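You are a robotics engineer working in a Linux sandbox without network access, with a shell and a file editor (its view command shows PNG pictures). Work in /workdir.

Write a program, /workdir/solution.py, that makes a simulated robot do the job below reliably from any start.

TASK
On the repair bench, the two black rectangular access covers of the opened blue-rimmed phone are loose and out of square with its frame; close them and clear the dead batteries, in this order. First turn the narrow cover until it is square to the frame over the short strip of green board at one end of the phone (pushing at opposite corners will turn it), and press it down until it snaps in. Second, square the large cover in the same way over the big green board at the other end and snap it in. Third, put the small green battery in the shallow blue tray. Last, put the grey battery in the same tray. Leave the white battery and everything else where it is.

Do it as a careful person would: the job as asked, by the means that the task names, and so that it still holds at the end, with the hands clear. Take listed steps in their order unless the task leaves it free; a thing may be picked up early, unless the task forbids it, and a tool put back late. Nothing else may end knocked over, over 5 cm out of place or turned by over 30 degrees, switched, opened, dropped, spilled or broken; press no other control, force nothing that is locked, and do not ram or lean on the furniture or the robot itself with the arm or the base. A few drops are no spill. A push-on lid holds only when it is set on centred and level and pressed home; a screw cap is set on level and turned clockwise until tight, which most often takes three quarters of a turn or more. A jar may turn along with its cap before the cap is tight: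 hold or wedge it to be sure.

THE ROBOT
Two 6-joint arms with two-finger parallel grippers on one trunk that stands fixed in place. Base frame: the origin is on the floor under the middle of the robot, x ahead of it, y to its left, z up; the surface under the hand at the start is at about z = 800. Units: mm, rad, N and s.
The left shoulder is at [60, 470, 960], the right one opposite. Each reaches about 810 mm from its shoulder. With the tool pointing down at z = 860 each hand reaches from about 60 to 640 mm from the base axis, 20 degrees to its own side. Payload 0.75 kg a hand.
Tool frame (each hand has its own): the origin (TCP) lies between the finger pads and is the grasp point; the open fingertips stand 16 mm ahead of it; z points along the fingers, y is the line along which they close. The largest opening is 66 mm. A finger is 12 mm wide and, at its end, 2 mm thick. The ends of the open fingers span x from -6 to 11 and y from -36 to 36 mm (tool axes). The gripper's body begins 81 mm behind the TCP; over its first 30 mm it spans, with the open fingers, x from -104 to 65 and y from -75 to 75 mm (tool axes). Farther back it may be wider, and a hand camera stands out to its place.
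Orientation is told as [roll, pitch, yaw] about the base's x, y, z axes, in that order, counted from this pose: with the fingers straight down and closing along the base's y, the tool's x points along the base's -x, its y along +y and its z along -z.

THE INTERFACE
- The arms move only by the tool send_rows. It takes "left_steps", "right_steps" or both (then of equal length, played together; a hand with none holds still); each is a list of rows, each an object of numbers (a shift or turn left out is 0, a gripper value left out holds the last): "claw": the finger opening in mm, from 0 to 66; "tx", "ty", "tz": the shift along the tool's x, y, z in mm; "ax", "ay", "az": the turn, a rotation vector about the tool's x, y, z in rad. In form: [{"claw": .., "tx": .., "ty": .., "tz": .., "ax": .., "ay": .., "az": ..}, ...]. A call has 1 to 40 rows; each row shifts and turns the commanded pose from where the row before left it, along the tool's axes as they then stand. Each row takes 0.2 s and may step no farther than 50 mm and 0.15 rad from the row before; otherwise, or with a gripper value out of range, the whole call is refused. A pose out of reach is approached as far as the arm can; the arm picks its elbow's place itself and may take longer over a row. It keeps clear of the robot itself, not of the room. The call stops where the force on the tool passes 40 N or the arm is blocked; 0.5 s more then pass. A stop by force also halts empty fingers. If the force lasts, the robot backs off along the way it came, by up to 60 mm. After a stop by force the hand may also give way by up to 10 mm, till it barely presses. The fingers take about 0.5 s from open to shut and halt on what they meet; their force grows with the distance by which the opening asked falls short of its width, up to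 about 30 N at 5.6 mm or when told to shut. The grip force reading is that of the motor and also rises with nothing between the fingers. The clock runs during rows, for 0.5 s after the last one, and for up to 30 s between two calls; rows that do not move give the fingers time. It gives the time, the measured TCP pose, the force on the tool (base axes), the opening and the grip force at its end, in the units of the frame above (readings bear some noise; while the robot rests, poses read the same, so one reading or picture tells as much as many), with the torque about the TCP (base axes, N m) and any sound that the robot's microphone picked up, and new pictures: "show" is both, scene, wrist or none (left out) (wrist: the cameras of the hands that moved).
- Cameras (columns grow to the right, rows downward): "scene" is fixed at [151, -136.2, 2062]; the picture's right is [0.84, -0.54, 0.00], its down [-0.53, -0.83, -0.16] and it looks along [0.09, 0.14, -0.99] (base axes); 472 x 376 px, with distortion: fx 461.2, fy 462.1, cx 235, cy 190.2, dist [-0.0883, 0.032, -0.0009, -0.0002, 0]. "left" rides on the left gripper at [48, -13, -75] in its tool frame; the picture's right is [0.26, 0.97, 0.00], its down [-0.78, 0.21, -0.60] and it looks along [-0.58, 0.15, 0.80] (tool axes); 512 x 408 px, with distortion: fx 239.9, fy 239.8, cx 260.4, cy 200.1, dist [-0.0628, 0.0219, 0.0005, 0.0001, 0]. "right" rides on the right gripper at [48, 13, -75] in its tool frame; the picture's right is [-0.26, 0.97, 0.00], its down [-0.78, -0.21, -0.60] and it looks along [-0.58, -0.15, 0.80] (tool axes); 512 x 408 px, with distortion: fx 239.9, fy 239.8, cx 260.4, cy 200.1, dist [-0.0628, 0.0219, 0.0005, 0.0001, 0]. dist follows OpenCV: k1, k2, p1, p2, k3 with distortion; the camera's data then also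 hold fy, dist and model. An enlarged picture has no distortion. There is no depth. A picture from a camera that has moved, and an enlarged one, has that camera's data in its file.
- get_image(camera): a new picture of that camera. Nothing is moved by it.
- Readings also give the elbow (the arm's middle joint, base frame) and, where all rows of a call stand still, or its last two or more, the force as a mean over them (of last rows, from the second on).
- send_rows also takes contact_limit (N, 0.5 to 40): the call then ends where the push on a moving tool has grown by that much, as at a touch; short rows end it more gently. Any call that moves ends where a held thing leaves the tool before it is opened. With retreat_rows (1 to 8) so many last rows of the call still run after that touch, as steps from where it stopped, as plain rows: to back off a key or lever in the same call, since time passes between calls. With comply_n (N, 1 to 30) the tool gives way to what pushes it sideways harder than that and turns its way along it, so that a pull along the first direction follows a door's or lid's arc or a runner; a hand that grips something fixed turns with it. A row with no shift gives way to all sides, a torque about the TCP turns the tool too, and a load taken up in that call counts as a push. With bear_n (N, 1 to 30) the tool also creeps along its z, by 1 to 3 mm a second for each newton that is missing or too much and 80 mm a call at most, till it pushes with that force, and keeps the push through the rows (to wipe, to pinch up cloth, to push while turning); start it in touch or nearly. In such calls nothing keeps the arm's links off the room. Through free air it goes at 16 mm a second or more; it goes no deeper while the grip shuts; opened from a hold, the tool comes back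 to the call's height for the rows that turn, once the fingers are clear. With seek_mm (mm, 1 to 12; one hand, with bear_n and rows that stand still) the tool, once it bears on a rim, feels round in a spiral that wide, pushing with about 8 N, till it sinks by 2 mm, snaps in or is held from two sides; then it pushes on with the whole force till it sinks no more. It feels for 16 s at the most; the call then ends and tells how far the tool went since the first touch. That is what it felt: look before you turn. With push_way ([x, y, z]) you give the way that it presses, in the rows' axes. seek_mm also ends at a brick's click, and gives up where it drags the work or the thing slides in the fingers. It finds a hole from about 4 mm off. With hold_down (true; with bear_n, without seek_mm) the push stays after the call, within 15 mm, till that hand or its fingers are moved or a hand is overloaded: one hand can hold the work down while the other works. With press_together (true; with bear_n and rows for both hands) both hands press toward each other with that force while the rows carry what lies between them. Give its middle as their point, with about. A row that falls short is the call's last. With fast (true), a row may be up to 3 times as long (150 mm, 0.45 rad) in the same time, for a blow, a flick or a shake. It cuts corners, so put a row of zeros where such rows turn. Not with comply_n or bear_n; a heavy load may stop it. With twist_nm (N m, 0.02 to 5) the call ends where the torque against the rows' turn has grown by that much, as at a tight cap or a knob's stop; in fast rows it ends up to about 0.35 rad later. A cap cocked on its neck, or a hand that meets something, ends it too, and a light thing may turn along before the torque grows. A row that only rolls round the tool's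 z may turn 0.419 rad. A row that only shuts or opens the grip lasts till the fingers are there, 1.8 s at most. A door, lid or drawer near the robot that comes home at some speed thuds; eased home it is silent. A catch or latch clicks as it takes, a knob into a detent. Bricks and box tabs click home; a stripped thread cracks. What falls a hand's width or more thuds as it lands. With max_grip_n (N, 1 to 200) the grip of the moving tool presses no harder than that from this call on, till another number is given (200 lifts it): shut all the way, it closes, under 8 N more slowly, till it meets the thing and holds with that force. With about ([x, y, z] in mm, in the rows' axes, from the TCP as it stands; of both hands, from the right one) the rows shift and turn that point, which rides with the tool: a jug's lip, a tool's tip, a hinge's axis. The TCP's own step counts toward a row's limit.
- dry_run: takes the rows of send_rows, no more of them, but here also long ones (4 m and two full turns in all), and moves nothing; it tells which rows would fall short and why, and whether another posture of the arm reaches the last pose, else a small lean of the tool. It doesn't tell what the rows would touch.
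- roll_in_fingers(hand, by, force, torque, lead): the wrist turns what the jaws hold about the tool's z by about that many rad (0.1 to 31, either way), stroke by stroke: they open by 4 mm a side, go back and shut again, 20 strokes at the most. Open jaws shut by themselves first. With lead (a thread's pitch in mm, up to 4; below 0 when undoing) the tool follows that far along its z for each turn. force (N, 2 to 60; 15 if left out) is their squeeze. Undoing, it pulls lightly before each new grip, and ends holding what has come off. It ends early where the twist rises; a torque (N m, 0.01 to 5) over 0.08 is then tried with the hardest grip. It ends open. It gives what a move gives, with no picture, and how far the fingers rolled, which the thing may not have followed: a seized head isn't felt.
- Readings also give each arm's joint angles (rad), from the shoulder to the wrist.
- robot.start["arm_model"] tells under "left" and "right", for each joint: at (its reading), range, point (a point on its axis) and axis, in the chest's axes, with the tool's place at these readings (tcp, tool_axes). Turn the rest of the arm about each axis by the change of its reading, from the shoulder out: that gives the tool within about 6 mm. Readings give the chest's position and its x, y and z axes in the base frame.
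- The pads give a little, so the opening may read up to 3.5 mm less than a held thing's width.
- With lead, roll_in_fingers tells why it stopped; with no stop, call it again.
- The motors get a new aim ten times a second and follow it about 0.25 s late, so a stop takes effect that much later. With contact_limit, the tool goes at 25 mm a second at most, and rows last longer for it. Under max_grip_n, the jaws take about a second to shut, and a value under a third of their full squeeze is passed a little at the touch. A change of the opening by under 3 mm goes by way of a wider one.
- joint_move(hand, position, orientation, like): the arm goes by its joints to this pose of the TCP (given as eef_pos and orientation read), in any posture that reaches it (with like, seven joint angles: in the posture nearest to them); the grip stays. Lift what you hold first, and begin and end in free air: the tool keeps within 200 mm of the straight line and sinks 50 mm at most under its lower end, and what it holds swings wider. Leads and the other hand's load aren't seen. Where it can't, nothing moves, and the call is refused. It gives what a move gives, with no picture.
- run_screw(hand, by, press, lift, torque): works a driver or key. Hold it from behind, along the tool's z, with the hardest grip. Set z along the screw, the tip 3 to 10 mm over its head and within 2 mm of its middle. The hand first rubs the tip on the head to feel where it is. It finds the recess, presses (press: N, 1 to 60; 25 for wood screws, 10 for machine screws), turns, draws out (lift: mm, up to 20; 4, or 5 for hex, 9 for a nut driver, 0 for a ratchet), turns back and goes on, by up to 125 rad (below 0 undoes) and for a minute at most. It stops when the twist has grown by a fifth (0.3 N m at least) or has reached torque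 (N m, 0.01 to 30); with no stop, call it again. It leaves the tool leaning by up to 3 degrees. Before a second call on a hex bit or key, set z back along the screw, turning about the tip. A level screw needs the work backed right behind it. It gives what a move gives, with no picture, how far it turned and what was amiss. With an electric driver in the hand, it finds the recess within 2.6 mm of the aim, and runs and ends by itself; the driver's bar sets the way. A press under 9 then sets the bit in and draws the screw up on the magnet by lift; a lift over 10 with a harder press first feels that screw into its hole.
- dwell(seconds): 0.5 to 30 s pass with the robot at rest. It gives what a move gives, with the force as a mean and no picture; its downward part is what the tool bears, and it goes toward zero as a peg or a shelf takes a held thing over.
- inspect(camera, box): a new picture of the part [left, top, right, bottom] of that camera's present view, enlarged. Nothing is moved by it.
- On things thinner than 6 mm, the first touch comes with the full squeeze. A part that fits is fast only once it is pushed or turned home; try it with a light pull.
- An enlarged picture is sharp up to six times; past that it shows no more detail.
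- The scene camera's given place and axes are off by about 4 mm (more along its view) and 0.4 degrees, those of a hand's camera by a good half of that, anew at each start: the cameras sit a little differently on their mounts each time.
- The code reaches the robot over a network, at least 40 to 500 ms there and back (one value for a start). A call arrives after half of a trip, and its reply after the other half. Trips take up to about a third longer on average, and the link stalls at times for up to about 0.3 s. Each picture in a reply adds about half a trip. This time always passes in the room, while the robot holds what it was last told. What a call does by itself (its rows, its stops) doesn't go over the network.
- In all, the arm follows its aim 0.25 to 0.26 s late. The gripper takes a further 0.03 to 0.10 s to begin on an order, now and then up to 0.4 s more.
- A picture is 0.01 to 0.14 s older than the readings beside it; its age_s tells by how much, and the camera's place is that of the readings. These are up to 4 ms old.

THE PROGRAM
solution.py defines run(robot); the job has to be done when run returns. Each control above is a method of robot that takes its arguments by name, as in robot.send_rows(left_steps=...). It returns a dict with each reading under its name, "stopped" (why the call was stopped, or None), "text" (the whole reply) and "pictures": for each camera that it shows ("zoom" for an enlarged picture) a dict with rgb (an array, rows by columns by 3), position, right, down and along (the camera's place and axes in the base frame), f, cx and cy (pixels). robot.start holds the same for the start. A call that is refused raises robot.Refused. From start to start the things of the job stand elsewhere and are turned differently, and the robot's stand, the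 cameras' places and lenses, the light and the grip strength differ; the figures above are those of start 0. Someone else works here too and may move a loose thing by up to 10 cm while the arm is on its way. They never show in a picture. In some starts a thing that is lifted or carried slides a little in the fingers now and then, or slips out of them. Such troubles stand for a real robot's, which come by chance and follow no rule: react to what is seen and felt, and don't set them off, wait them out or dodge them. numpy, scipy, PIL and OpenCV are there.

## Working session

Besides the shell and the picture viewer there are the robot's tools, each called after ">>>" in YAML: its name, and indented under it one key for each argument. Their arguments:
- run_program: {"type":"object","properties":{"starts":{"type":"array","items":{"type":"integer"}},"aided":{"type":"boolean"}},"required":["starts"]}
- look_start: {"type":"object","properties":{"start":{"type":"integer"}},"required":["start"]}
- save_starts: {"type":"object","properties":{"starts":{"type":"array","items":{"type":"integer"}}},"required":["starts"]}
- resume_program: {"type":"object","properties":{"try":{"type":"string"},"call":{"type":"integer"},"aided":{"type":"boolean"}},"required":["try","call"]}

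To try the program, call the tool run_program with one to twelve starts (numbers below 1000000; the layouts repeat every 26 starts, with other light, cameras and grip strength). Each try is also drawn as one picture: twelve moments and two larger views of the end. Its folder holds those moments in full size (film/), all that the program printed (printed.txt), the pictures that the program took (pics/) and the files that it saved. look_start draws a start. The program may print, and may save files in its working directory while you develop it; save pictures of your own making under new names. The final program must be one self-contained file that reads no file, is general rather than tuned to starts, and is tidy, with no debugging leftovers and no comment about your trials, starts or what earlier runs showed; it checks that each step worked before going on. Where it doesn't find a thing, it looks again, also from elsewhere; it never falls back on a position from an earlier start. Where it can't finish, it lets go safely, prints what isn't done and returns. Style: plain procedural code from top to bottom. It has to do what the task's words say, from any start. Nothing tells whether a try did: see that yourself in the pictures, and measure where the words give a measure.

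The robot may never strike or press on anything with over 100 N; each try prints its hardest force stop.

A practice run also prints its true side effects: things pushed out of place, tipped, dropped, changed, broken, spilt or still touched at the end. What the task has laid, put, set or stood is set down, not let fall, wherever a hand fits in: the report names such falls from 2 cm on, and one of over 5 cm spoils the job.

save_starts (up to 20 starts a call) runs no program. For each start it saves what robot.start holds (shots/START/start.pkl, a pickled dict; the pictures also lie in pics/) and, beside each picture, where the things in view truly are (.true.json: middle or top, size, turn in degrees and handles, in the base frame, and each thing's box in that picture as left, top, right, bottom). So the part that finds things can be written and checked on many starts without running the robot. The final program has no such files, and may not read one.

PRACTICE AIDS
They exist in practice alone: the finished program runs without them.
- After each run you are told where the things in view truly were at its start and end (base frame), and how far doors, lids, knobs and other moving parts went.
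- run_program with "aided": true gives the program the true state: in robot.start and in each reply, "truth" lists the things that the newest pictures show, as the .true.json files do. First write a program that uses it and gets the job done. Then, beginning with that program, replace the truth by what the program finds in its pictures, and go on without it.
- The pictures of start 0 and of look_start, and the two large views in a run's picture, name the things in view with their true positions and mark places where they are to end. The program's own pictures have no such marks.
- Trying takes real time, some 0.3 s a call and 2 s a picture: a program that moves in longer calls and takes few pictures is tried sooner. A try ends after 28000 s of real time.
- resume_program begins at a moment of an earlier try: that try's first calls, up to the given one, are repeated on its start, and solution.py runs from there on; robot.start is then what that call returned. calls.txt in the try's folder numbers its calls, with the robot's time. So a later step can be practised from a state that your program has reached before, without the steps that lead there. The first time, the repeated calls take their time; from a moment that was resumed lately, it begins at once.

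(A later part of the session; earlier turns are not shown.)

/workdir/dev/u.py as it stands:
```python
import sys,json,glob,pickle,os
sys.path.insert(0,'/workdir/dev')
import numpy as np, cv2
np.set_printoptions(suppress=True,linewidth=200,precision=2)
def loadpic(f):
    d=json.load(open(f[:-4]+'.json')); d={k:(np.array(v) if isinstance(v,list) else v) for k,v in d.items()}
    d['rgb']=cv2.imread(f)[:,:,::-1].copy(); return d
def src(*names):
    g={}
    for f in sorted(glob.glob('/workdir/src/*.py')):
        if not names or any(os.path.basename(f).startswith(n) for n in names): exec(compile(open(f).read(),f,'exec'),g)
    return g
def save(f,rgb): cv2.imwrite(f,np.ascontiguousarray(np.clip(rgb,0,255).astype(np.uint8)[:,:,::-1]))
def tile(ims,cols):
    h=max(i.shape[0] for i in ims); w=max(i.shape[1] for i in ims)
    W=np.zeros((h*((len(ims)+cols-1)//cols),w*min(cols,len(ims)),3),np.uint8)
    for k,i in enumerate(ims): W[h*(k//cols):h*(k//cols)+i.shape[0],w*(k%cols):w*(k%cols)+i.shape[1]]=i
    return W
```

>>> run_program:
  starts: [90040,90041,90042,90043,90044,90045,90046,90047,90048,90049,90050,90051]

```text
start 90040: the program ran to its end; ended at 182 s after 103 calls; force stops 0; side effects: none; picture: runs/067_start90040/film.png
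truly, at the start (base frame, mm): blue opened phone middle [435.0, -120.0, 804.0], turned -133.0 degrees; old green battery middle [326.0, 135.0, 802.0], turned -164.0 degrees; shallow blue tray middle [463.0, 123.0, 806.0], turned -82.0 degrees; worn grey battery middle [368.0, 240.0, 802.0], turned -92.0 degrees; speaker cover middle [399.0, -87.0, 806.0], turned -168.0 degrees; board cover middle [464.0, -169.0, 809.0], turned -67.0 degrees; long tweezers middle [639.0, -153.0, 807.0], turned -88.0 degrees; brass precision screwdriver middle [635.0, -129.0, 809.0], turned -94.0 degrees; new white battery middle [600.0, -270.0, 806.0], turned -90.0 degrees; work board middle [665.0, -100.0, 802.0], turned -90.0 degrees; blue back cover middle [645.0, 50.0, 805.0], turned -93.0 degrees; full glue tube middle [648.0, -205.0, 812.0], turned -90.0 degrees
truly, at the end (base frame, mm): blue opened phone middle [433.0, -120.0, 804.0], turned -133.0 degrees; old green battery middle [425.0, 118.0, 806.0], turned -172.0 degrees; shallow blue tray middle [463.0, 123.0, 806.0], turned -82.0 degrees; worn grey battery middle [486.0, 126.0, 806.0], turned -82.0 degrees; red probe lead middle [498.0, 559.0, 802.0]; black probe lead middle [526.0, 560.0, 802.0]; tool drawer middle [437.0, 461.0, 669.0], slid to 0.0 (shut 0.0, open 340.0); board cover middle [468.0, -152.0, 805.0], turned -133.0 degrees; new white battery middle [600.0, -270.0, 806.0], turned -90.0 degrees; silver phone middle [640.0, -455.0, 804.0], turned -87.0 degrees; replacement display middle [640.0, -365.0, 801.0], turned -90.0 degrees; board brush middle [620.0, 305.0, 807.0], turned -90.0 degrees; blue cleaning cloth middle [644.0, -568.0, 801.0]; speaker cover middle [385.0, -75.0, 805.0], turned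 -133.0 degrees; full glue tube middle [648.0, -205.0, 812.0], turned -90.0 degrees
truly, parts that move: tool drawer slides from 0 (shut) to 340 (open) mm: 0 at the start, 0 to 0 on the way, 0 at the end; multimeter dial turns from 0 (shut) to 60 (open) degrees: 0 at the start, 0 to 0 on the way, 0 at the end
All done.

start 90041: the program ran to its end; ended at 298 s after 137 calls; force stops 0; side effects: none; picture: runs/067_start90041/film.png
truly, at the start (base frame, mm): blue opened phone middle [416.0, -117.0, 804.0], turned 94.0 degrees; old green battery middle [304.0, -14.0, 802.0], turned 174.0 degrees; shallow blue tray middle [460.0, 50.0, 806.0], turned -174.0 degrees; worn grey battery middle [329.0, 256.0, 802.0], turned -41.0 degrees; board cover middle [361.0, -104.0, 809.0], turned 160.0 degrees; board brush middle [620.0, 305.0, 807.0], turned -90.0 degrees; speaker cover middle [465.0, -113.0, 806.0], turned 59.0 degrees; iron cord middle [707.0, 203.0, 807.0]; blue back cover middle [645.0, 50.0, 805.0], turned -93.0 degrees; red probe lead middle [498.0, 559.0, 802.0]; black probe lead middle [526.0, 560.0, 802.0]; tool drawer middle [437.0, 461.0, 669.0], slid to 0.0 (shut 0.0, open 340.0); gold phone chassis middle [770.0, 395.0, 803.0], turned -90.0 degrees; charging port board middle [760.0, 50.0, 805.0], turned -90.0 degrees
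truly, at the end (base frame, mm): blue opened phone middle [415.0, -118.0, 804.0], turned 94.0 degrees; old green battery middle [456.0, 87.0, 806.0], turned -84.0 degrees; shallow blue tray middle [460.0, 50.0, 806.0], turned -173.0 degrees; worn grey battery middle [461.0, 28.0, 806.0], turned 6.0 degrees; red probe lead middle [498.0, 559.0, 802.0]; black probe lead middle [526.0, 560.0, 802.0]; board cover middle [367.0, -121.0, 805.0], turned 94.0 degrees; new white battery middle [600.0, -270.0, 806.0], turned -90.0 degrees; tool drawer middle [437.0, 461.0, 669.0], slid to 0.0 (shut 0.0, open 340.0); silver phone middle [640.0, -455.0, 804.0], turned -87.0 degrees; replacement display middle [640.0, -365.0, 801.0], turned -90.0 degrees; board brush middle [620.0, 305.0, 807.0], turned -90.0 degrees; speaker cover middle [480.0, -113.0, 805.0], turned 95.0 degrees; blue cleaning cloth middle [644.0, -568.0, 801.0]; full glue tube middle [648.0, -205.0, 812.0], turned -90.0 degrees; long tweezers middle [639.0, -153.0, 807.0], turned -88.0 degrees
truly, parts that move: tool drawer slides from 0 (shut) to 340 (open) mm: 0 at the start, 0 to 0 on the way, 0 at the end; multimeter dial turns from 0 (shut) to 60 (open) degrees: 0 at the start, 0 to 0 on the way, 0 at the end; display drawer slides from 0 (shut) to 340 (open) mm: 0 at the start, 0 to 0 on the way, 0 at the end
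Setback: the left hand stopped in row 12 (left hand): the held thing left the tool.
All done.

start 90042: the program ran to its end; ended at 230 s after 120 calls; force stops 0; side effects: none; picture: runs/067_start90042/film.png
truly, at the start (base frame, mm): blue opened phone middle [431.0, -85.0, 804.0], turned 26.0 degrees; old green battery middle [295.0, 14.0, 802.0], turned -110.0 degrees; shallow blue tray middle [478.0, 106.0, 806.0], turned 1.0 degrees; worn grey battery middle [284.0, 209.0, 802.0], turned 39.0 degrees; board cover middle [421.0, -29.0, 809.0], turned 92.0 degrees; speaker cover middle [453.0, -128.0, 806.0], turned -8.0 degrees; board brush middle [620.0, 355.0, 807.0], turned -90.0 degrees; blue back cover middle [645.0, 100.0, 805.0], turned -93.0 degrees; long tweezers middle [639.0, -103.0, 807.0], turned -88.0 degrees; new white battery middle [600.0, -220.0, 806.0], turned -90.0 degrees; iron cord middle [707.0, 253.0, 807.0]; brass precision screwdriver middle [635.0, -79.0, 809.0], turned -94.0 degrees; full glue tube middle [648.0, -155.0, 812.0], turned -90.0 degrees
truly, at the end (base frame, mm): blue opened phone middle [431.0, -85.0, 804.0], turned 26.0 degrees; old green battery middle [479.0, 144.0, 806.0], turned -89.0 degrees; shallow blue tray middle [478.0, 106.0, 806.0], turned 1.0 degrees; worn grey battery middle [478.0, 82.0, 806.0], turned 1.0 degrees; red probe lead middle [498.0, 609.0, 802.0]; black probe lead middle [526.0, 610.0, 802.0]; silver phone middle [640.0, -405.0, 804.0], turned -87.0 degrees; speaker cover middle [460.0, -144.0, 805.0], turned 27.0 degrees; replacement display middle [640.0, -315.0, 801.0], turned -90.0 degrees; blue cleaning cloth middle [644.0, -518.0, 801.0]; new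 white battery middle [600.0, -220.0, 806.0], turned -90.0 degrees
All done.

start 90043: the program ran to its end; ended at 278 s after 125 calls; force stops 0; side effects: none; picture: runs/067_start90043/film.png
truly, at the start (base frame, mm): blue opened phone middle [374.0, -131.0, 804.0], turned 122.0 degrees; old green battery middle [309.0, 23.0, 802.0], turned -94.0 degrees; shallow blue tray middle [452.0, 40.0, 806.0], turned 64.0 degrees; worn grey battery middle [359.0, 197.0, 802.0], turned 21.0 degrees; board cover middle [319.0, -146.0, 809.0], turned -172.0 degrees; speaker cover middle [415.0, -105.0, 806.0], turned 87.0 degrees; long tweezers middle [639.0, -153.0, 807.0], turned -88.0 degrees; new white battery middle [600.0, -270.0, 806.0], turned -90.0 degrees; brass precision screwdriver middle [635.0, -129.0, 809.0], turned -94.0 degrees; full glue tube middle [648.0, -205.0, 812.0], turned -90.0 degrees; work board middle [665.0, -100.0, 802.0], turned -90.0 degrees; blue back cover middle [645.0, 50.0, 805.0], turned -93.0 degrees; replacement display middle [640.0, -365.0, 801.0], turned -90.0 degrees; board brush middle [620.0, 305.0, 807.0], turned -90.0 degrees
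truly, at the end (base frame, mm): blue opened phone middle [374.0, -131.0, 804.0], turned 122.0 degrees; old green battery middle [418.0, 55.0, 806.0], turned 153.0 degrees; shallow blue tray middle [452.0, 40.0, 806.0], turned 64.0 degrees; worn grey battery middle [472.0, 29.0, 806.0], turned -116.0 degrees; red probe lead middle [498.0, 559.0, 802.0]; board cover middle [333.0, -156.0, 805.0], turned 122.0 degrees; new white battery middle [600.0, -270.0, 806.0], turned -90.0 degrees; silver phone middle [640.0, -455.0, 804.0], turned -87.0 degrees; replacement display middle [640.0, -365.0, 801.0], turned -90.0 degrees; speaker cover middle [430.0, -96.0, 805.0], turned 122.0 degrees; blue cleaning cloth middle [644.0, -568.0, 801.0]; full glue tube middle [648.0, -205.0, 812.0], turned -90.0 degrees
truly, parts that move: tool drawer slides from 0 (shut) to 340 (open) mm: 0 at the start, 0 to 0 on the way, 0 at the end
All done.

start 90044: the program ran to its end; ended at 269 s after 136 calls; force stops 0; side effects: none; picture: runs/067_start90044/film.png
truly, at the start (base frame, mm): blue opened phone middle [362.0, -139.0, 804.0], turned 54.0 degrees; old green battery middle [308.0, 51.0, 802.0], turned -87.0 degrees; shallow blue tray middle [464.0, 28.0, 806.0], turned 8.0 degrees; worn grey battery middle [294.0, 185.0, 802.0], turned 50.0 degrees; board cover middle [328.0, -94.0, 809.0], turned 120.0 degrees; speaker cover middle [402.0, -168.0, 806.0], turned 19.0 degrees; long tweezers middle [639.0, -153.0, 807.0], turned -88.0 degrees
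truly, at the end (base frame, mm): blue opened phone middle [362.0, -139.0, 804.0], turned 54.0 degrees; old green battery middle [458.0, 65.0, 806.0], turned -82.0 degrees; shallow blue tray middle [464.0, 28.0, 806.0], turned 8.0 degrees; worn grey battery middle [466.0, 3.0, 806.0], turned -172.0 degrees; red probe lead middle [498.0, 559.0, 802.0]; black probe lead middle [526.0, 560.0, 802.0]; speaker cover middle [416.0, -178.0, 805.0], turned 54.0 degrees; silver phone middle [640.0, -455.0, 804.0], turned -87.0 degrees; new white battery middle [600.0, -270.0, 806.0], turned -90.0 degrees; replacement display middle [640.0, -365.0, 801.0], turned -90.0 degrees; board brush middle [620.0, 305.0, 807.0], turned -90.0 degrees; board cover middle [324.0, -111.0, 805.0], turned 54.0 degrees; blue cleaning cloth middle [644.0, -568.0, 801.0]; full glue tube middle [648.0, -205.0, 812.0], turned -90.0 degrees
truly, parts that move: tool drawer slides from 0 (shut) to 340 (open) mm: 0 at the start, 0 to 0 on the way, 0 at the end
Setback: the green battery is not in the fingers.
All done.

start 90045: the program ran to its end; ended at 204 s after 123 calls; force stops 0; side effects: none; picture: runs/067_start90045/film.png
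truly, at the start (base frame, mm): blue opened phone middle [427.0, -140.0, 804.0], turned 160.0 degrees; old green battery middle [224.0, 97.0, 802.0], turned 176.0 degrees; shallow blue tray middle [348.0, 48.0, 806.0], turned 67.0 degrees; worn grey battery middle [298.0, 197.0, 802.0], turned -69.0 degrees; board cover middle [393.0, -185.0, 809.0], turned -134.0 degrees; speaker cover middle [443.0, -94.0, 806.0], turned 126.0 degrees; long tweezers middle [589.0, -153.0, 807.0], turned -88.0 degrees; brass precision screwdriver middle [585.0, -129.0, 809.0], turned -94.0 degrees; board brush middle [570.0, 305.0, 807.0], turned -90.0 degrees; new white battery middle [550.0, -270.0, 806.0], turned -90.0 degrees; work board middle [615.0, -100.0, 802.0], turned -90.0 degrees; full glue tube middle [598.0, -205.0, 812.0], turned -90.0 degrees; blue back cover middle [595.0, 50.0, 805.0], turned -93.0 degrees; iron cord middle [657.0, 203.0, 807.0]; orange opening pick middle [699.0, -157.0, 804.0], turned -70.0 degrees; red probe lead middle [448.0, 559.0, 802.0]
truly, at the end (base frame, mm): blue opened phone middle [427.0, -140.0, 804.0], turned 161.0 degrees; old green battery middle [312.0, 64.0, 806.0], turned 157.0 degrees; shallow blue tray middle [348.0, 48.0, 806.0], turned 67.0 degrees; worn grey battery middle [368.0, 40.0, 806.0], turned -114.0 degrees; red probe lead middle [448.0, 559.0, 802.0]; black probe lead middle [476.0, 560.0, 802.0]; board cover middle [412.0, -184.0, 805.0], turned 161.0 degrees; silver phone middle [590.0, -455.0, 804.0], turned -87.0 degrees; board brush middle [570.0, 305.0, 807.0], turned -90.0 degrees; new white battery middle [550.0, -270.0, 806.0], turned -90.0 degrees; replacement display middle [590.0, -365.0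, 801.0], turned -90.0 degrees; tool drawer middle [387.0, 461.0, 669.0], slid to 0.0 (shut 0.0, open 340.0); blue cleaning cloth middle [594.0, -568.0, 801.0]; full glue tube middle [598.0, -205.0, 812.0], turned -90.0 degrees; red probe middle [690.0, 495.0, 805.0], turned 90.0 degrees; black probe middle [690.0, 525.0, 805.0], turned 90.0 degrees
truly, parts that move: tool drawer slides from 0 (shut) to 340 (open) mm: 0 at the start, 0 to 0 on the way, 0 at the end
All done.

start 90046: the program ran to its end; ended at 278 s after 154 calls; force stops 0; side effects: none; picture: runs/067_start90046/film.png
truly, at the start (base frame, mm): blue opened phone middle [362.0, -185.0, 804.0], turned 127.0 degrees; old green battery middle [336.0, -41.0, 802.0], turned 118.0 degrees; shallow blue tray middle [470.0, 10.0, 806.0], turned -90.0 degrees; worn grey battery middle [305.0, 64.0, 802.0], turned -2.0 degrees; board cover middle [309.0, -204.0, 809.0], turned -167.0 degrees; speaker cover middle [401.0, -155.0, 806.0], turned 92.0 degrees; long tweezers middle [639.0, -203.0, 807.0], turned -88.0 degrees; brass precision screwdriver middle [635.0, -179.0, 809.0], turned -94.0 degrees; new white battery middle [600.0, -320.0, 806.0], turned -90.0 degrees; full glue tube middle [648.0, -255.0, 812.0], turned -90.0 degrees; work board middle [665.0, -150.0, 802.0], turned -90.0 degrees; blue back cover middle [645.0, 0.0, 805.0], turned -93.0 degrees
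truly, at the end (base frame, mm): blue opened phone middle [360.0, -186.0, 804.0], turned 127.0 degrees; old green battery middle [432.0, 8.0, 806.0], turned 180.0 degrees; shallow blue tray middle [470.0, 10.0, 806.0], turned -90.0 degrees; worn grey battery middle [492.0, 9.0, 806.0], turned -1.0 degrees; red probe lead middle [498.0, 509.0, 802.0]; black probe lead middle [526.0, 510.0, 802.0]; board cover middle [322.0, -215.0, 805.0], turned 127.0 degrees; new white battery middle [600.0, -320.0, 806.0], turned -90.0 degrees; speaker cover middle [412.0, -146.0, 805.0], turned 127.0 degrees; replacement display middle [640.0, -415.0, 801.0], turned -90.0 degrees; silver phone middle [640.0, -505.0, 804.0], turned -87.0 degrees; board brush middle [620.0, 255.0, 807.0], turned -90.0 degrees; full glue tube middle [648.0, -255.0, 812.0], turned -90.0 degrees; long tweezers middle [639.0, -203.0, 807.0], turned -88.0 degrees; blue cleaning cloth middle [644.0, -618.0, 801.0]
truly, parts that move: tool drawer slides from 0 (shut) to 340 (open) mm: 0 at the start, 0 to 0 on the way, 0 at the end; ultraviolet curing lamp key slides from 0 (shut) to 2 (open) mm: -0 at the start, -0 to -0 on the way, -0 at the end
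Setback: the large cover does not lie in the frame.
All done.

start 90047: the program ran to its end; ended at 191 s after 107 calls; force stops 0; side effects: none; picture: runs/067_start90047/film.png
truly, at the start (base frame, mm): blue opened phone middle [383.0, -69.0, 804.0], turned -30.0 degrees; old green battery middle [231.0, -48.0, 802.0], turned -143.0 degrees; shallow blue tray middle [307.0, 91.0, 806.0], turned -88.0 degrees; worn grey battery middle [362.0, 275.0, 802.0], turned 65.0 degrees; speaker cover middle [359.0, -112.0, 806.0], turned -65.0 degrees; board cover middle [424.0, -30.0, 809.0], turned 36.0 degrees; long tweezers middle [589.0, -103.0, 807.0], turned -88.0 degrees; new white battery middle [550.0, -220.0, 806.0], turned -90.0 degrees; brass precision screwdriver middle [585.0, -79.0, 809.0], turned -94.0 degrees; full glue tube middle [598.0, -155.0, 812.0], turned -90.0 degrees; board brush middle [570.0, 355.0, 807.0], turned -90.0 degrees; blue back cover middle [595.0, 100.0, 805.0], turned -93.0 degrees; work board middle [615.0, -50.0, 802.0], turned -90.0 degrees; iron cord middle [657.0, 253.0, 807.0]; replacement display middle [590.0, -315.0, 801.0], turned -90.0 degrees; orange opening pick middle [699.0, -107.0, 804.0], turned -70.0 degrees
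truly, at the end (base frame, mm): blue opened phone middle [381.0, -70.0, 804.0], turned -31.0 degrees; old green battery middle [269.0, 89.0, 806.0], turned -177.0 degrees; shallow blue tray middle [306.0, 89.0, 806.0], turned -88.0 degrees; worn grey battery middle [328.0, 90.0, 806.0], turned 2.0 degrees; silver phone middle [590.0, -405.0, 804.0], turned -87.0 degrees; board brush middle [570.0, 355.0, 807.0], turned -90.0 degrees; blue cleaning cloth middle [594.0, -518.0, 801.0]; replacement display middle [590.0, -315.0, 801.0], turned -90.0 degrees; new white battery middle [550.0, -220.0, 806.0], turned -90.0 degrees; tool drawer middle [387.0, 511.0, 669.0], slid to 0.0 (shut 0.0, open 340.0); speaker cover middle [347.0, -127.0, 805.0], turned -30.0 degrees; iron cord middle [657.0, 253.0, 807.0]; full glue tube middle [598.0, -155.0, 812.0], turned -90.0 degrees; parcel scale middle [650.0, -650.0, 810.0], turned -90.0 degrees
truly, parts that move: tool drawer slides from 0 (shut) to 340 (open) mm: 0 at the start, 0 to 0 on the way, 0 at the end; multimeter dial turns from 0 (shut) to 60 (open) degrees: 0 at the start, 0 to 0 on the way, 0 at the end
All done.

start 90048: the program ran to its end; ended at 255 s after 131 calls; force stops 0; side effects: none; picture: runs/067_start90048/film.png
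truly, at the start (base frame, mm): blue opened phone middle [321.0, -113.0, 804.0], turned 95.0 degrees; old green battery middle [262.0, 20.0, 802.0], turned 167.0 degrees; shallow blue tray middle [404.0, 52.0, 806.0], turned 171.0 degrees; worn grey battery middle [306.0, 199.0, 802.0], turned -75.0 degrees; board cover middle [265.0, -102.0, 809.0], turned 161.0 degrees; speaker cover middle [370.0, -108.0, 806.0], turned 61.0 degrees; board brush middle [570.0, 255.0, 807.0], turned -90.0 degrees; blue back cover middle [595.0, 0.0, 805.0], turned -93.0 degrees; long tweezers middle [589.0, -203.0, 807.0], turned -88.0 degrees; iron cord middle [657.0, 153.0, 807.0]; brass precision screwdriver middle [585.0, -179.0, 809.0], turned -94.0 degrees; work board middle [615.0, -150.0, 802.0], turned -90.0 degrees
truly, at the end (base frame, mm): blue opened phone middle [318.0, -115.0, 804.0], turned 96.0 degrees; old green battery middle [409.0, 89.0, 806.0], turned -98.0 degrees; shallow blue tray middle [404.0, 52.0, 806.0], turned 171.0 degrees; worn grey battery middle [402.0, 28.0, 806.0], turned -100.0 degrees; red probe lead middle [448.0, 509.0, 802.0]; new white battery middle [550.0, -320.0, 806.0], turned -90.0 degrees; replacement display middle [590.0, -415.0, 801.0], turned -90.0 degrees; silver phone middle [590.0, -505.0, 804.0], turned -87.0 degrees; tool drawer middle [387.0, 411.0, 669.0], slid to 0.0 (shut 0.0, open 340.0); board brush middle [570.0, 255.0, 807.0], turned -90.0 degrees; full glue tube middle [598.0, -255.0, 812.0], turned -90.0 degrees; board cover middle [271.0, -119.0, 805.0], turned 96.0 degrees; speaker cover middle [384.0, -108.0, 805.0], turned 96.0 degrees; long tweezers middle [589.0, -203.0, 807.0], turned -88.0 degrees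; blue cleaning cloth middle [594.0, -618.0, 801.0]; brass precision screwdriver middle [585.0, -179.0, 809.0], turned -94.0 degrees
truly, parts that move: tool drawer slides from 0 (shut) to 340 (open) mm: 0 at the start, 0 to 0 on the way, 0 at the end; multimeter dial turns from 0 (shut) to 60 (open) degrees: 0 at the start, 0 to 0 on the way, 0 at the end
All done.

start 90049: the program ran to its end; ended at 229 s after 123 calls; force stops 0; side effects: none; picture: runs/067_start90049/film.png
truly, at the start (base frame, mm): blue opened phone middle [484.0, -81.0, 804.0], turned -168.0 degrees; old green battery middle [339.0, 51.0, 802.0], turned -101.0 degrees; shallow blue tray middle [525.0, 98.0, 806.0], turned 176.0 degrees; worn grey battery middle [392.0, 188.0, 802.0], turned -27.0 degrees; board cover middle [479.0, -138.0, 809.0], turned -102.0 degrees; speaker cover middle [473.0, -33.0, 806.0], turned 157.0 degrees; new white battery middle [650.0, -220.0, 806.0], turned -90.0 degrees; long tweezers middle [689.0, -103.0, 807.0], turned -88.0 degrees; full glue tube middle [698.0, -155.0, 812.0], turned -90.0 degrees; brass precision screwdriver middle [685.0, -79.0, 809.0], turned -94.0 degrees; work board middle [715.0, -50.0, 802.0], turned -90.0 degrees
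truly, at the end (base frame, mm): blue opened phone middle [484.0, -80.0, 804.0], turned -168.0 degrees; old green battery middle [531.0, 134.0, 806.0], turned -93.0 degrees; shallow blue tray middle [529.0, 95.0, 806.0], turned 176.0 degrees; worn grey battery middle [529.0, 74.0, 806.0], turned -94.0 degrees; red probe lead middle [548.0, 609.0, 802.0]; board cover middle [493.0, -126.0, 805.0], turned -168.0 degrees; board brush middle [670.0, 355.0, 807.0], turned -90.0 degrees; silver phone middle [690.0, -405.0, 804.0], turned -87.0 degrees; replacement display middle [690.0, -315.0, 801.0], turned -90.0 degrees; new white battery middle [650.0, -220.0, 806.0], turned -90.0 degrees; blue cleaning cloth middle [694.0, -518.0, 801.0]
truly, parts that move: tool drawer slides from 0 (shut) to 340 (open) mm: 0 at the start, 0 to 0 on the way, 0 at the end
Setback: the right hand stopped in row 6 (right hand): the held thing left the tool.
All done.

start 90050: the program ran to its end; ended at 273 s after 125 calls; force stops 0; side effects: none; picture: runs/067_start90050/film.png
truly, at the start (base frame, mm): blue opened phone middle [451.0, -182.0, 804.0], turned -29.0 degrees; old green battery middle [365.0, 16.0, 802.0], turned 121.0 degrees; shallow blue tray middle [499.0, 17.0, 806.0], turned 1.0 degrees; worn grey battery middle [388.0, 193.0, 802.0], turned 69.0 degrees; speaker cover middle [428.0, -225.0, 806.0], turned -63.0 degrees; board cover middle [492.0, -143.0, 809.0], turned 37.0 degrees; board brush middle [670.0, 255.0, 807.0], turned -90.0 degrees; blue back cover middle [695.0, 0.0, 805.0], turned -93.0 degrees; long tweezers middle [689.0, -203.0, 807.0], turned -88.0 degrees
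truly, at the end (base frame, mm): blue opened phone middle [449.0, -182.0, 804.0], turned -29.0 degrees; old green battery middle [497.0, 55.0, 806.0], turned 90.0 degrees; shallow blue tray middle [501.0, 17.0, 806.0], turned 0.0 degrees; worn grey battery middle [500.0, -7.0, 806.0], turned -180.0 degrees; speaker cover middle [417.0, -240.0, 805.0], turned -28.0 degrees; red probe lead middle [548.0, 509.0, 802.0]; black probe lead middle [576.0, 510.0, 802.0]; board cover middle [472.0, -141.0, 805.0], turned -28.0 degrees; new white battery middle [650.0, -320.0, 806.0], turned -90.0 degrees; replacement display middle [690.0, -415.0, 801.0], turned -90.0 degrees; silver phone middle [690.0, -505.0, 804.0], turned -87.0 degrees; board brush middle [670.0, 255.0, 807.0], turned -90.0 degrees
truly, parts that move: tool drawer slides from 0 (shut) to 340 (open) mm: 0 at the start, 0 to 0 on the way, 0 at the end
All done.

start 90051: the program ran to its end; ended at 275 s after 131 calls; force stops 0; side effects: none; picture: runs/067_start90051/film.png
truly, at the start (base frame, mm): blue opened phone middle [392.0, -126.0, 804.0], turned -160.0 degrees; old green battery middle [270.0, 44.0, 802.0], turned 155.0 degrees; shallow blue tray middle [397.0, 82.0, 806.0], turned -164.0 degrees; worn grey battery middle [317.0, 238.0, 802.0], turned -42.0 degrees; speaker cover middle [375.0, -80.0, 806.0], turned 165.0 degrees; board cover middle [395.0, -183.0, 809.0], turned -94.0 degrees; long tweezers middle [589.0, -153.0, 807.0], turned -88.0 degrees; brass precision screwdriver middle [585.0, -129.0, 809.0], turned -94.0 degrees; work board middle [615.0, -100.0, 802.0], turned -90.0 degrees; new white battery middle [550.0, -270.0, 806.0], turned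 -90.0 degrees; full glue tube middle [598.0, -205.0, 812.0], turned -90.0 degrees; blue back cover middle [595.0, 50.0, 805.0], turned -93.0 degrees; board brush middle [570.0, 305.0, 807.0], turned -90.0 degrees; iron cord middle [657.0, 203.0, 807.0]; orange opening pick middle [699.0, -157.0, 804.0], turned -70.0 degrees; rubber band middle [710.0, -105.0, 805.0]
truly, at the end (base frame, mm): blue opened phone middle [390.0, -125.0, 804.0], turned -160.0 degrees; old green battery middle [412.0, 75.0, 806.0], turned 105.0 degrees; shallow blue tray middle [403.0, 112.0, 806.0], turned -164.0 degrees; worn grey battery middle [397.0, 131.0, 806.0], turned -74.0 degrees; red probe lead middle [448.0, 559.0, 802.0]; black probe lead middle [476.0, 560.0, 802.0]; silver phone middle [590.0, -455.0, 804.0], turned -87.0 degrees; board brush middle [570.0, 305.0, 807.0], turned -90.0 degrees; new white battery middle [550.0, -270.0, 806.0], turned -90.0 degrees; replacement display middle [590.0, -365.0, 801.0], turned -90.0 degrees; board cover middle [406.0, -169.0, 805.0], turned -160.0 degrees; blue cleaning cloth middle [594.0, -568.0, 801.0]; full glue tube middle [598.0, -205.0, 812.0], turned -90.0 degrees; long tweezers middle [589.0, -153.0, 807.0], turned -88.0 degrees; speaker cover middle [368.0, -63.0, 805.0], turned -160.0 degrees; iron cord middle [657.0, 203.0, 807.0]
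Setback: the tray has moved.
Setback: the left hand stopped in row 6 (left hand): the held thing left the tool.
All done.
```

```bash
cd /workdir && cat dev/ends.py; python3 dev/ends.py 067
```

```text
import sys,glob,json,numpy as np,cv2
sys.path.insert(0,'dev')
from u import *
G=src(); globals().update(G)
from PIL import Image, ImageDraw
ds=sorted(d for p in sys.argv[1:] for d in glob.glob(f'runs/{p}_*'))
cw,ch=400,290
W=Image.new('RGB',(4*cw,((len(ds)+3)//4)*ch))
for k,d in enumerate(ds):
    pic=loadpic(d+'/pics/000_scene.png'); h,w=pic['rgb'].shape[:2]
    im=np.array(Image.open(sorted(glob.glob(d+'/film/*.png'))[-1]).convert('RGB')); s=min(640/w,400/h)
    ys,xs=np.meshgrid(np.linspace(300,-280,cw),np.linspace(620,200,ch))
    px=project(pic,apply(inverse(camera_pose(pic)),np.stack([xs,ys,np.full_like(xs,805)],-1)))
    px=(px+0.5)*s-0.5+[(640-w*s)/2,(400-h*s)/2]
    t=Image.fromarray(cv2.remap(im,px[...,0].astype('f'),px[...,1].astype('f'),cv2.INTER_CUBIC))
    ImageDraw.Draw(t).text((3,ch-14),d[-5:],fill=(200,0,0)); W.paste(t,(cw*(k%4),ch*(k//4)))
W.save('dev/m.png')
```

View /workdir/dev/m.png

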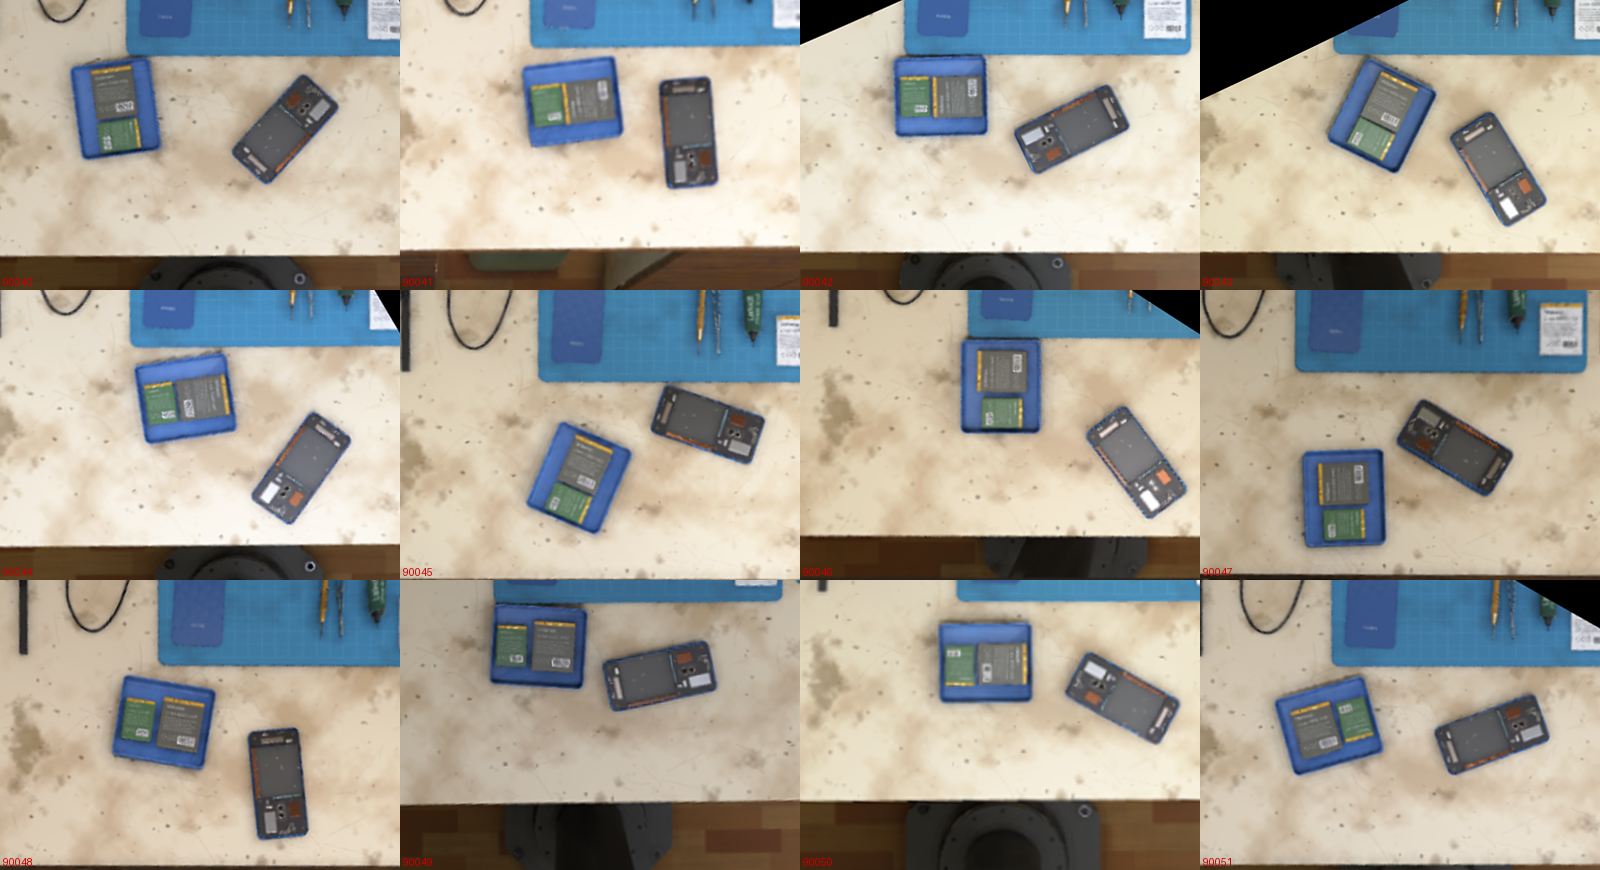

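>>> run_program:
  starts: [90052,90053,90054,90055,90056,90057,90058]

```text
start 90052: the program ran to its end; ended at 246 s after 132 calls; force stops 0; side effects: none; picture: runs/068_start90052/film.png
truly, at the start (base frame, mm): blue opened phone middle [357.0, -113.0, 804.0], turned -46.0 degrees; old green battery middle [267.0, 14.0, 802.0], turned -95.0 degrees; shallow blue tray middle [410.0, 130.0, 806.0], turned -159.0 degrees; worn grey battery middle [250.0, 112.0, 802.0], turned 55.0 degrees; speaker cover middle [322.0, -147.0, 806.0], turned -81.0 degrees; board cover middle [407.0, -87.0, 809.0], turned 20.0 degrees; long tweezers middle [589.0, -153.0, 807.0], turned -88.0 degrees; new white battery middle [550.0, -270.0, 806.0], turned -90.0 degrees; brass precision screwdriver middle [585.0, -129.0, 809.0], turned -94.0 degrees; board brush middle [570.0, 305.0, 807.0], turned -90.0 degrees; full glue tube middle [598.0, -205.0, 812.0], turned -90.0 degrees; blue back cover middle [595.0, 50.0, 805.0], turned -93.0 degrees; work board middle [615.0, -100.0, 802.0], turned -90.0 degrees; iron cord middle [657.0, 203.0, 807.0]
truly, at the end (base frame, mm): blue opened phone middle [356.0, -114.0, 804.0], turned -46.0 degrees; old green battery middle [396.0, 166.0, 806.0], turned -69.0 degrees; shallow blue tray middle [411.0, 132.0, 806.0], turned -159.0 degrees; worn grey battery middle [418.0, 109.0, 806.0], turned 111.0 degrees; red probe lead middle [448.0, 559.0, 802.0]; black probe lead middle [476.0, 560.0, 802.0]; silver phone middle [590.0, -455.0, 804.0], turned -87.0 degrees; replacement display middle [590.0, -365.0, 801.0], turned -90.0 degrees; board brush middle [570.0, 305.0, 807.0], turned -90.0 degrees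; new white battery middle [550.0, -270.0, 806.0], turned -90.0 degrees; speaker cover middle [309.0, -160.0, 805.0], turned -47.0 degrees; blue cleaning cloth middle [594.0, -568.0, 801.0]; full glue tube middle [598.0, -205.0, 812.0], turned -90.0 degrees; red probe middle [691.0, 495.0, 805.0], turned 90.0 degrees; black probe middle [691.0, 525.0, 805.0], turned 90.0 degrees; board cover middle [390.0, -81.0, 805.0], turned -46.0 degrees
All done.

start 90053: the program ran to its end; ended at 323 s after 170 calls; force stops 0; side effects: none; picture: runs/068_start90053/film.png
truly, at the start (base frame, mm): blue opened phone middle [503.0, -128.0, 804.0], turned -40.0 degrees; old green battery middle [376.0, -66.0, 802.0], turned -91.0 degrees; shallow blue tray middle [377.0, 73.0, 806.0], turned -21.0 degrees; worn grey battery middle [483.0, 217.0, 802.0], turned -165.0 degrees; speaker cover middle [472.0, -166.0, 806.0], turned -74.0 degrees; board cover middle [550.0, -97.0, 809.0], turned 26.0 degrees; blue back cover middle [695.0, 50.0, 805.0], turned -93.0 degrees; board brush middle [670.0, 305.0, 807.0], turned -90.0 degrees
truly, at the end (base frame, mm): blue opened phone middle [489.0, -137.0, 804.0], turned -39.0 degrees; old green battery middle [365.0, 37.0, 806.0], turned -111.0 degrees; shallow blue tray middle [379.0, 72.0, 806.0], turned -20.0 degrees; worn grey battery middle [386.0, 95.0, 806.0], turned 159.0 degrees; red probe lead middle [548.0, 559.0, 802.0]; speaker cover middle [448.0, -188.0, 805.0], turned -39.0 degrees; black probe lead middle [576.0, 560.0, 802.0]; new white battery middle [650.0, -270.0, 806.0], turned -90.0 degrees; silver phone middle [690.0, -455.0, 804.0], turned -87.0 degrees; replacement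 display middle [690.0, -365.0, 801.0], turned -90.0 degrees; board brush middle [670.0, 305.0, 807.0], turned -90.0 degrees; board cover middle [519.0, -100.0, 805.0], turned -39.0 degrees; blue cleaning cloth middle [694.0, -568.0, 801.0]
truly, parts that move: tool drawer slides from 0 (shut) to 340 (open) mm: 0 at the start, 0 to 0 on the way, 0 at the end
All done.

start 90054: the program ran to its end; ended at 357 s after 156 calls; force stops 0; side effects: none; picture: runs/068_start90054/film.png
truly, at the start (base frame, mm): blue opened phone middle [312.0, -132.0, 804.0], turned -163.0 degrees; old green battery middle [296.0, 0.0, 802.0], turned -179.0 degrees; shallow blue tray middle [414.0, 70.0, 806.0], turned -5.0 degrees; worn grey battery middle [282.0, 230.0, 802.0], turned -77.0 degrees; speaker cover middle [297.0, -85.0, 806.0], turned 162.0 degrees; board cover middle [312.0, -189.0, 809.0], turned -97.0 degrees; board brush middle [570.0, 305.0, 807.0], turned -90.0 degrees; blue back cover middle [595.0, 50.0, 805.0], turned -93.0 degrees; iron cord middle [657.0, 203.0, 807.0]; long tweezers middle [589.0, -153.0, 807.0], turned -88.0 degrees; brass precision screwdriver middle [585.0, -129.0, 809.0], turned -94.0 degrees; new white battery middle [550.0, -270.0, 806.0], turned -90.0 degrees; work board middle [615.0, -100.0, 802.0], turned -90.0 degrees; full glue tube middle [598.0, -205.0, 812.0], turned -90.0 degrees; red probe lead middle [448.0, 559.0, 802.0]; black probe lead middle [476.0, 560.0, 802.0]
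truly, at the end (base frame, mm): blue opened phone middle [310.0, -133.0, 804.0], turned -162.0 degrees; old green battery middle [405.0, 207.0, 806.0], turned -94.0 degrees; shallow blue tray middle [404.0, 168.0, 806.0], turned -4.0 degrees; worn grey battery middle [401.0, 148.0, 806.0], turned -94.0 degrees; red probe lead middle [448.0, 559.0, 802.0]; black probe lead middle [476.0, 560.0, 802.0]; board cover middle [325.0, -178.0, 805.0], turned -162.0 degrees; silver phone middle [590.0, -455.0, 804.0], turned -87.0 degrees; new white battery middle [550.0, -270.0, 806.0], turned -90.0 degrees; replacement display middle [590.0, -365.0, 801.0], turned -90.0 degrees; board brush middle [570.0, 305.0, 807.0], turned -90.0 degrees; tool drawer middle [387.0, 461.0, 669.0], slid to 0.0 (shut 0.0, open 340.0); blue cleaning cloth middle [594.0, -568.0, 801.0]; full glue tube middle [598.0, -205.0, 812.0], turned -90.0 degrees; red probe middle [690.0, 495.0, 805.0], turned 90.0 degrees; long tweezers middle [589.0, -153.0, 807.0], turned -88.0 degrees
truly, parts that move: tool drawer slides from 0 (shut) to 340 (open) mm: 0 at the start, 0 to 0 on the way, 0 at the end; multimeter dial turns from 0 (shut) to 60 (open) degrees: 0 at the start, 0 to 0 on the way, 0 at the end; display drawer slides from 0 (shut) to 340 (open) mm: 0 at the start, 0 to 0 on the way, 0 at the end
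Setback: the tray has moved.
Setback: the green battery is not in the fingers.
Setback: the left hand stopped in row 14 (left hand): the held thing left the tool.
All done.

start 90055: the program ran to its end; ended at 259 s after 132 calls; force stops 0; side effects: none; picture: runs/068_start90055/film.png
truly, at the start (base frame, mm): blue opened phone middle [411.0, -136.0, 804.0], turned -80.0 degrees; old green battery middle [325.0, 78.0, 802.0], turned 167.0 degrees; shallow blue tray middle [455.0, 57.0, 806.0], turned -26.0 degrees; worn grey battery middle [322.0, 223.0, 802.0], turned -11.0 degrees; speaker cover middle [363.0, -145.0, 806.0], turned -115.0 degrees; board cover middle [467.0, -143.0, 809.0], turned -14.0 degrees; board brush middle [620.0, 305.0, 807.0], turned -90.0 degrees; blue back cover middle [645.0, 50.0, 805.0], turned -93.0 degrees; long tweezers middle [639.0, -153.0, 807.0], turned -88.0 degrees; iron cord middle [707.0, 203.0, 807.0]; new white battery middle [600.0, -270.0, 806.0], turned -90.0 degrees; brass precision screwdriver middle [635.0, -129.0, 809.0], turned -94.0 degrees
truly, at the end (base frame, mm): blue opened phone middle [406.0, -135.0, 804.0], turned -80.0 degrees; old green battery middle [472.0, 89.0, 806.0], turned -117.0 degrees; shallow blue tray middle [455.0, 53.0, 806.0], turned -26.0 degrees; worn grey battery middle [446.0, 36.0, 806.0], turned -116.0 degrees; red probe lead middle [498.0, 559.0, 802.0]; speaker cover middle [341.0, -147.0, 805.0], turned -80.0 degrees; new white battery middle [600.0, -270.0, 806.0], turned -90.0 degrees; silver phone middle [640.0, -455.0, 804.0], turned -87.0 degrees; replacement display middle [640.0, -365.0, 801.0], turned -90.0 degrees; board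 brush middle [620.0, 305.0, 807.0], turned -90.0 degrees; board cover middle [452.0, -127.0, 805.0], turned -80.0 degrees; blue cleaning cloth middle [644.0, -568.0, 801.0]; full glue tube middle [648.0, -205.0, 812.0], turned -90.0 degrees
All done.

start 90056: the program ran to its end; ended at 213 s after 119 calls; force stops 0; side effects: none; picture: runs/068_start90056/film.png
truly, at the start (base frame, mm): blue opened phone middle [329.0, -80.0, 804.0], turned 57.0 degrees; old green battery middle [303.0, 84.0, 802.0], turned -99.0 degrees; shallow blue tray middle [421.0, 104.0, 806.0], turned -177.0 degrees; worn grey battery middle [290.0, 298.0, 802.0], turned 114.0 degrees; board cover middle [292.0, -37.0, 809.0], turned 123.0 degrees; speaker cover middle [370.0, -106.0, 806.0], turned 23.0 degrees; long tweezers middle [589.0, -103.0, 807.0], turned -88.0 degrees; brass precision screwdriver middle [585.0, -79.0, 809.0], turned -94.0 degrees; work board middle [615.0, -50.0, 802.0], turned -90.0 degrees; blue back cover middle [595.0, 100.0, 805.0], turned -93.0 degrees; full glue tube middle [598.0, -155.0, 812.0], turned -90.0 degrees; new white battery middle [550.0, -220.0, 806.0], turned -90.0 degrees; board brush middle [570.0, 355.0, 807.0], turned -90.0 degrees; orange opening pick middle [699.0, -107.0, 804.0], turned -70.0 degrees; rubber band middle [710.0, 10.0, 805.0]; rubber band middle [710.0, -55.0, 805.0]
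truly, at the end (base frame, mm): blue opened phone middle [328.0, -81.0, 804.0], turned 57.0 degrees; old green battery middle [424.0, 67.0, 806.0], turned -87.0 degrees; shallow blue tray middle [423.0, 107.0, 806.0], turned -177.0 degrees; worn grey battery middle [421.0, 127.0, 806.0], turned 93.0 degrees; board brush middle [570.0, 355.0, 807.0], turned -90.0 degrees; silver phone middle [590.0, -405.0, 804.0], turned -87.0 degrees; replacement display middle [590.0, -315.0, 801.0], turned -90.0 degrees; blue cleaning cloth middle [594.0, -518.0, 801.0]; new white battery middle [550.0, -220.0, 806.0], turned -90.0 degrees; tool drawer middle [387.0, 511.0, 669.0], slid to 0.0 (shut 0.0, open 340.0); speaker cover middle [383.0, -117.0, 805.0], turned 57.0 degrees; iron cord middle [657.0, 253.0, 807.0]; board cover middle [288.0, -55.0, 805.0], turned 57.0 degrees; full glue tube middle [598.0, -155.0, 812.0], turned -90.0 degrees; gold phone chassis middle [720.0, 445.0, 803.0], turned -90.0 degrees
truly, parts that move: tool drawer slides from 0 (shut) to 340 (open) mm: 0 at the start, 0 to 0 on the way, 0 at the end
All done.

start 90057: the program ran to its end; ended at 427 s after 186 calls; force stops 0; side effects: none; picture: runs/068_start90057/film.png
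truly, at the start (base frame, mm): blue opened phone middle [442.0, -73.0, 804.0], turned -18.0 degrees; old green battery middle [291.0, 15.0, 802.0], turned 139.0 degrees; shallow blue tray middle [454.0, 120.0, 806.0], turned -109.0 degrees; worn grey battery middle [340.0, 294.0, 802.0], turned 138.0 degrees; speaker cover middle [427.0, -120.0, 806.0], turned -53.0 degrees; board cover middle [475.0, -27.0, 809.0], turned 47.0 degrees; board brush middle [620.0, 355.0, 807.0], turned -90.0 degrees; red probe lead middle [498.0, 609.0, 802.0]; iron cord middle [707.0, 253.0, 807.0]; black probe lead middle [526.0, 610.0, 802.0]; blue back cover middle [645.0, 100.0, 805.0], turned -93.0 degrees; long tweezers middle [639.0, -103.0, 807.0], turned -88.0 degrees; gold phone chassis middle [770.0, 445.0, 803.0], turned -90.0 degrees
truly, at the end (base frame, mm): blue opened phone middle [434.0, -79.0, 804.0], turned -18.0 degrees; old green battery middle [418.0, 133.0, 806.0], turned 161.0 degrees; shallow blue tray middle [454.0, 120.0, 806.0], turned -109.0 degrees; worn grey battery middle [474.0, 114.0, 806.0], turned 161.0 degrees; red probe lead middle [498.0, 609.0, 802.0]; black probe lead middle [526.0, 610.0, 802.0]; speaker cover middle [413.0, -142.0, 805.0], turned -18.0 degrees; board brush middle [620.0, 355.0, 807.0], turned -90.0 degrees; silver phone middle [640.0, -405.0, 804.0], turned -87.0 degrees; replacement display middle [640.0, -315.0, 801.0], turned -90.0 degrees; blue cleaning cloth middle [644.0, -518.0, 801.0]; new white battery middle [600.0, -220.0, 806.0], turned -90.0 degrees
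Setback: the right hand stopped in row 5 (right hand): the held thing left the tool.
Setback: the large cover has not snapped in.
Setback: the large cover is not in the fingers.
All done.

start 90058: the program ran to its end; ended at 265 s after 135 calls; force stops 0; side effects: none; picture: runs/068_start90058/film.png
truly, at the start (base frame, mm): blue opened phone middle [463.0, -116.0, 804.0], turned -9.0 degrees; old green battery middle [343.0, 47.0, 802.0], turned -85.0 degrees; shallow blue tray middle [475.0, 196.0, 806.0], turned -92.0 degrees; worn grey battery middle [298.0, 133.0, 802.0], turned -161.0 degrees; board cover middle [488.0, -65.0, 809.0], turned 57.0 degrees; speaker cover middle [456.0, -165.0, 806.0], turned -44.0 degrees; board brush middle [620.0, 305.0, 807.0], turned -90.0 degrees; red probe lead middle [498.0, 559.0, 802.0]; black probe lead middle [526.0, 560.0, 802.0]; iron cord middle [707.0, 203.0, 807.0]; blue back cover middle [645.0, 50.0, 805.0], turned -93.0 degrees; long tweezers middle [639.0, -153.0, 807.0], turned -88.0 degrees
truly, at the end (base frame, mm): blue opened phone middle [462.0, -117.0, 804.0], turned -9.0 degrees; old green battery middle [460.0, 154.0, 806.0], turned -2.0 degrees; shallow blue tray middle [422.0, 156.0, 806.0], turned -92.0 degrees; worn grey battery middle [399.0, 159.0, 806.0], turned 178.0 degrees; red probe lead middle [498.0, 559.0, 802.0]; black probe lead middle [526.0, 560.0, 802.0]; speaker cover middle [452.0, -182.0, 805.0], turned -9.0 degrees; silver phone middle [640.0, -455.0, 804.0], turned -87.0 degrees; new white battery middle [600.0, -270.0, 806.0], turned -90.0 degrees; board brush middle [620.0, 305.0, 807.0], turned -90.0 degrees; replacement display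 middle [640.0, -365.0, 801.0], turned -90.0 degrees; blue cleaning cloth middle [644.0, -568.0, 801.0]; full glue tube middle [648.0, -205.0, 812.0], turned -90.0 degrees; board cover middle [469.0, -70.0, 805.0], turned -9.0 degrees
truly, parts that move: tool drawer slides from 0 (shut) to 340 (open) mm: 0 at the start, 0 to 0 on the way, 0 at the end
Setback: the tray has moved.
All done.
```

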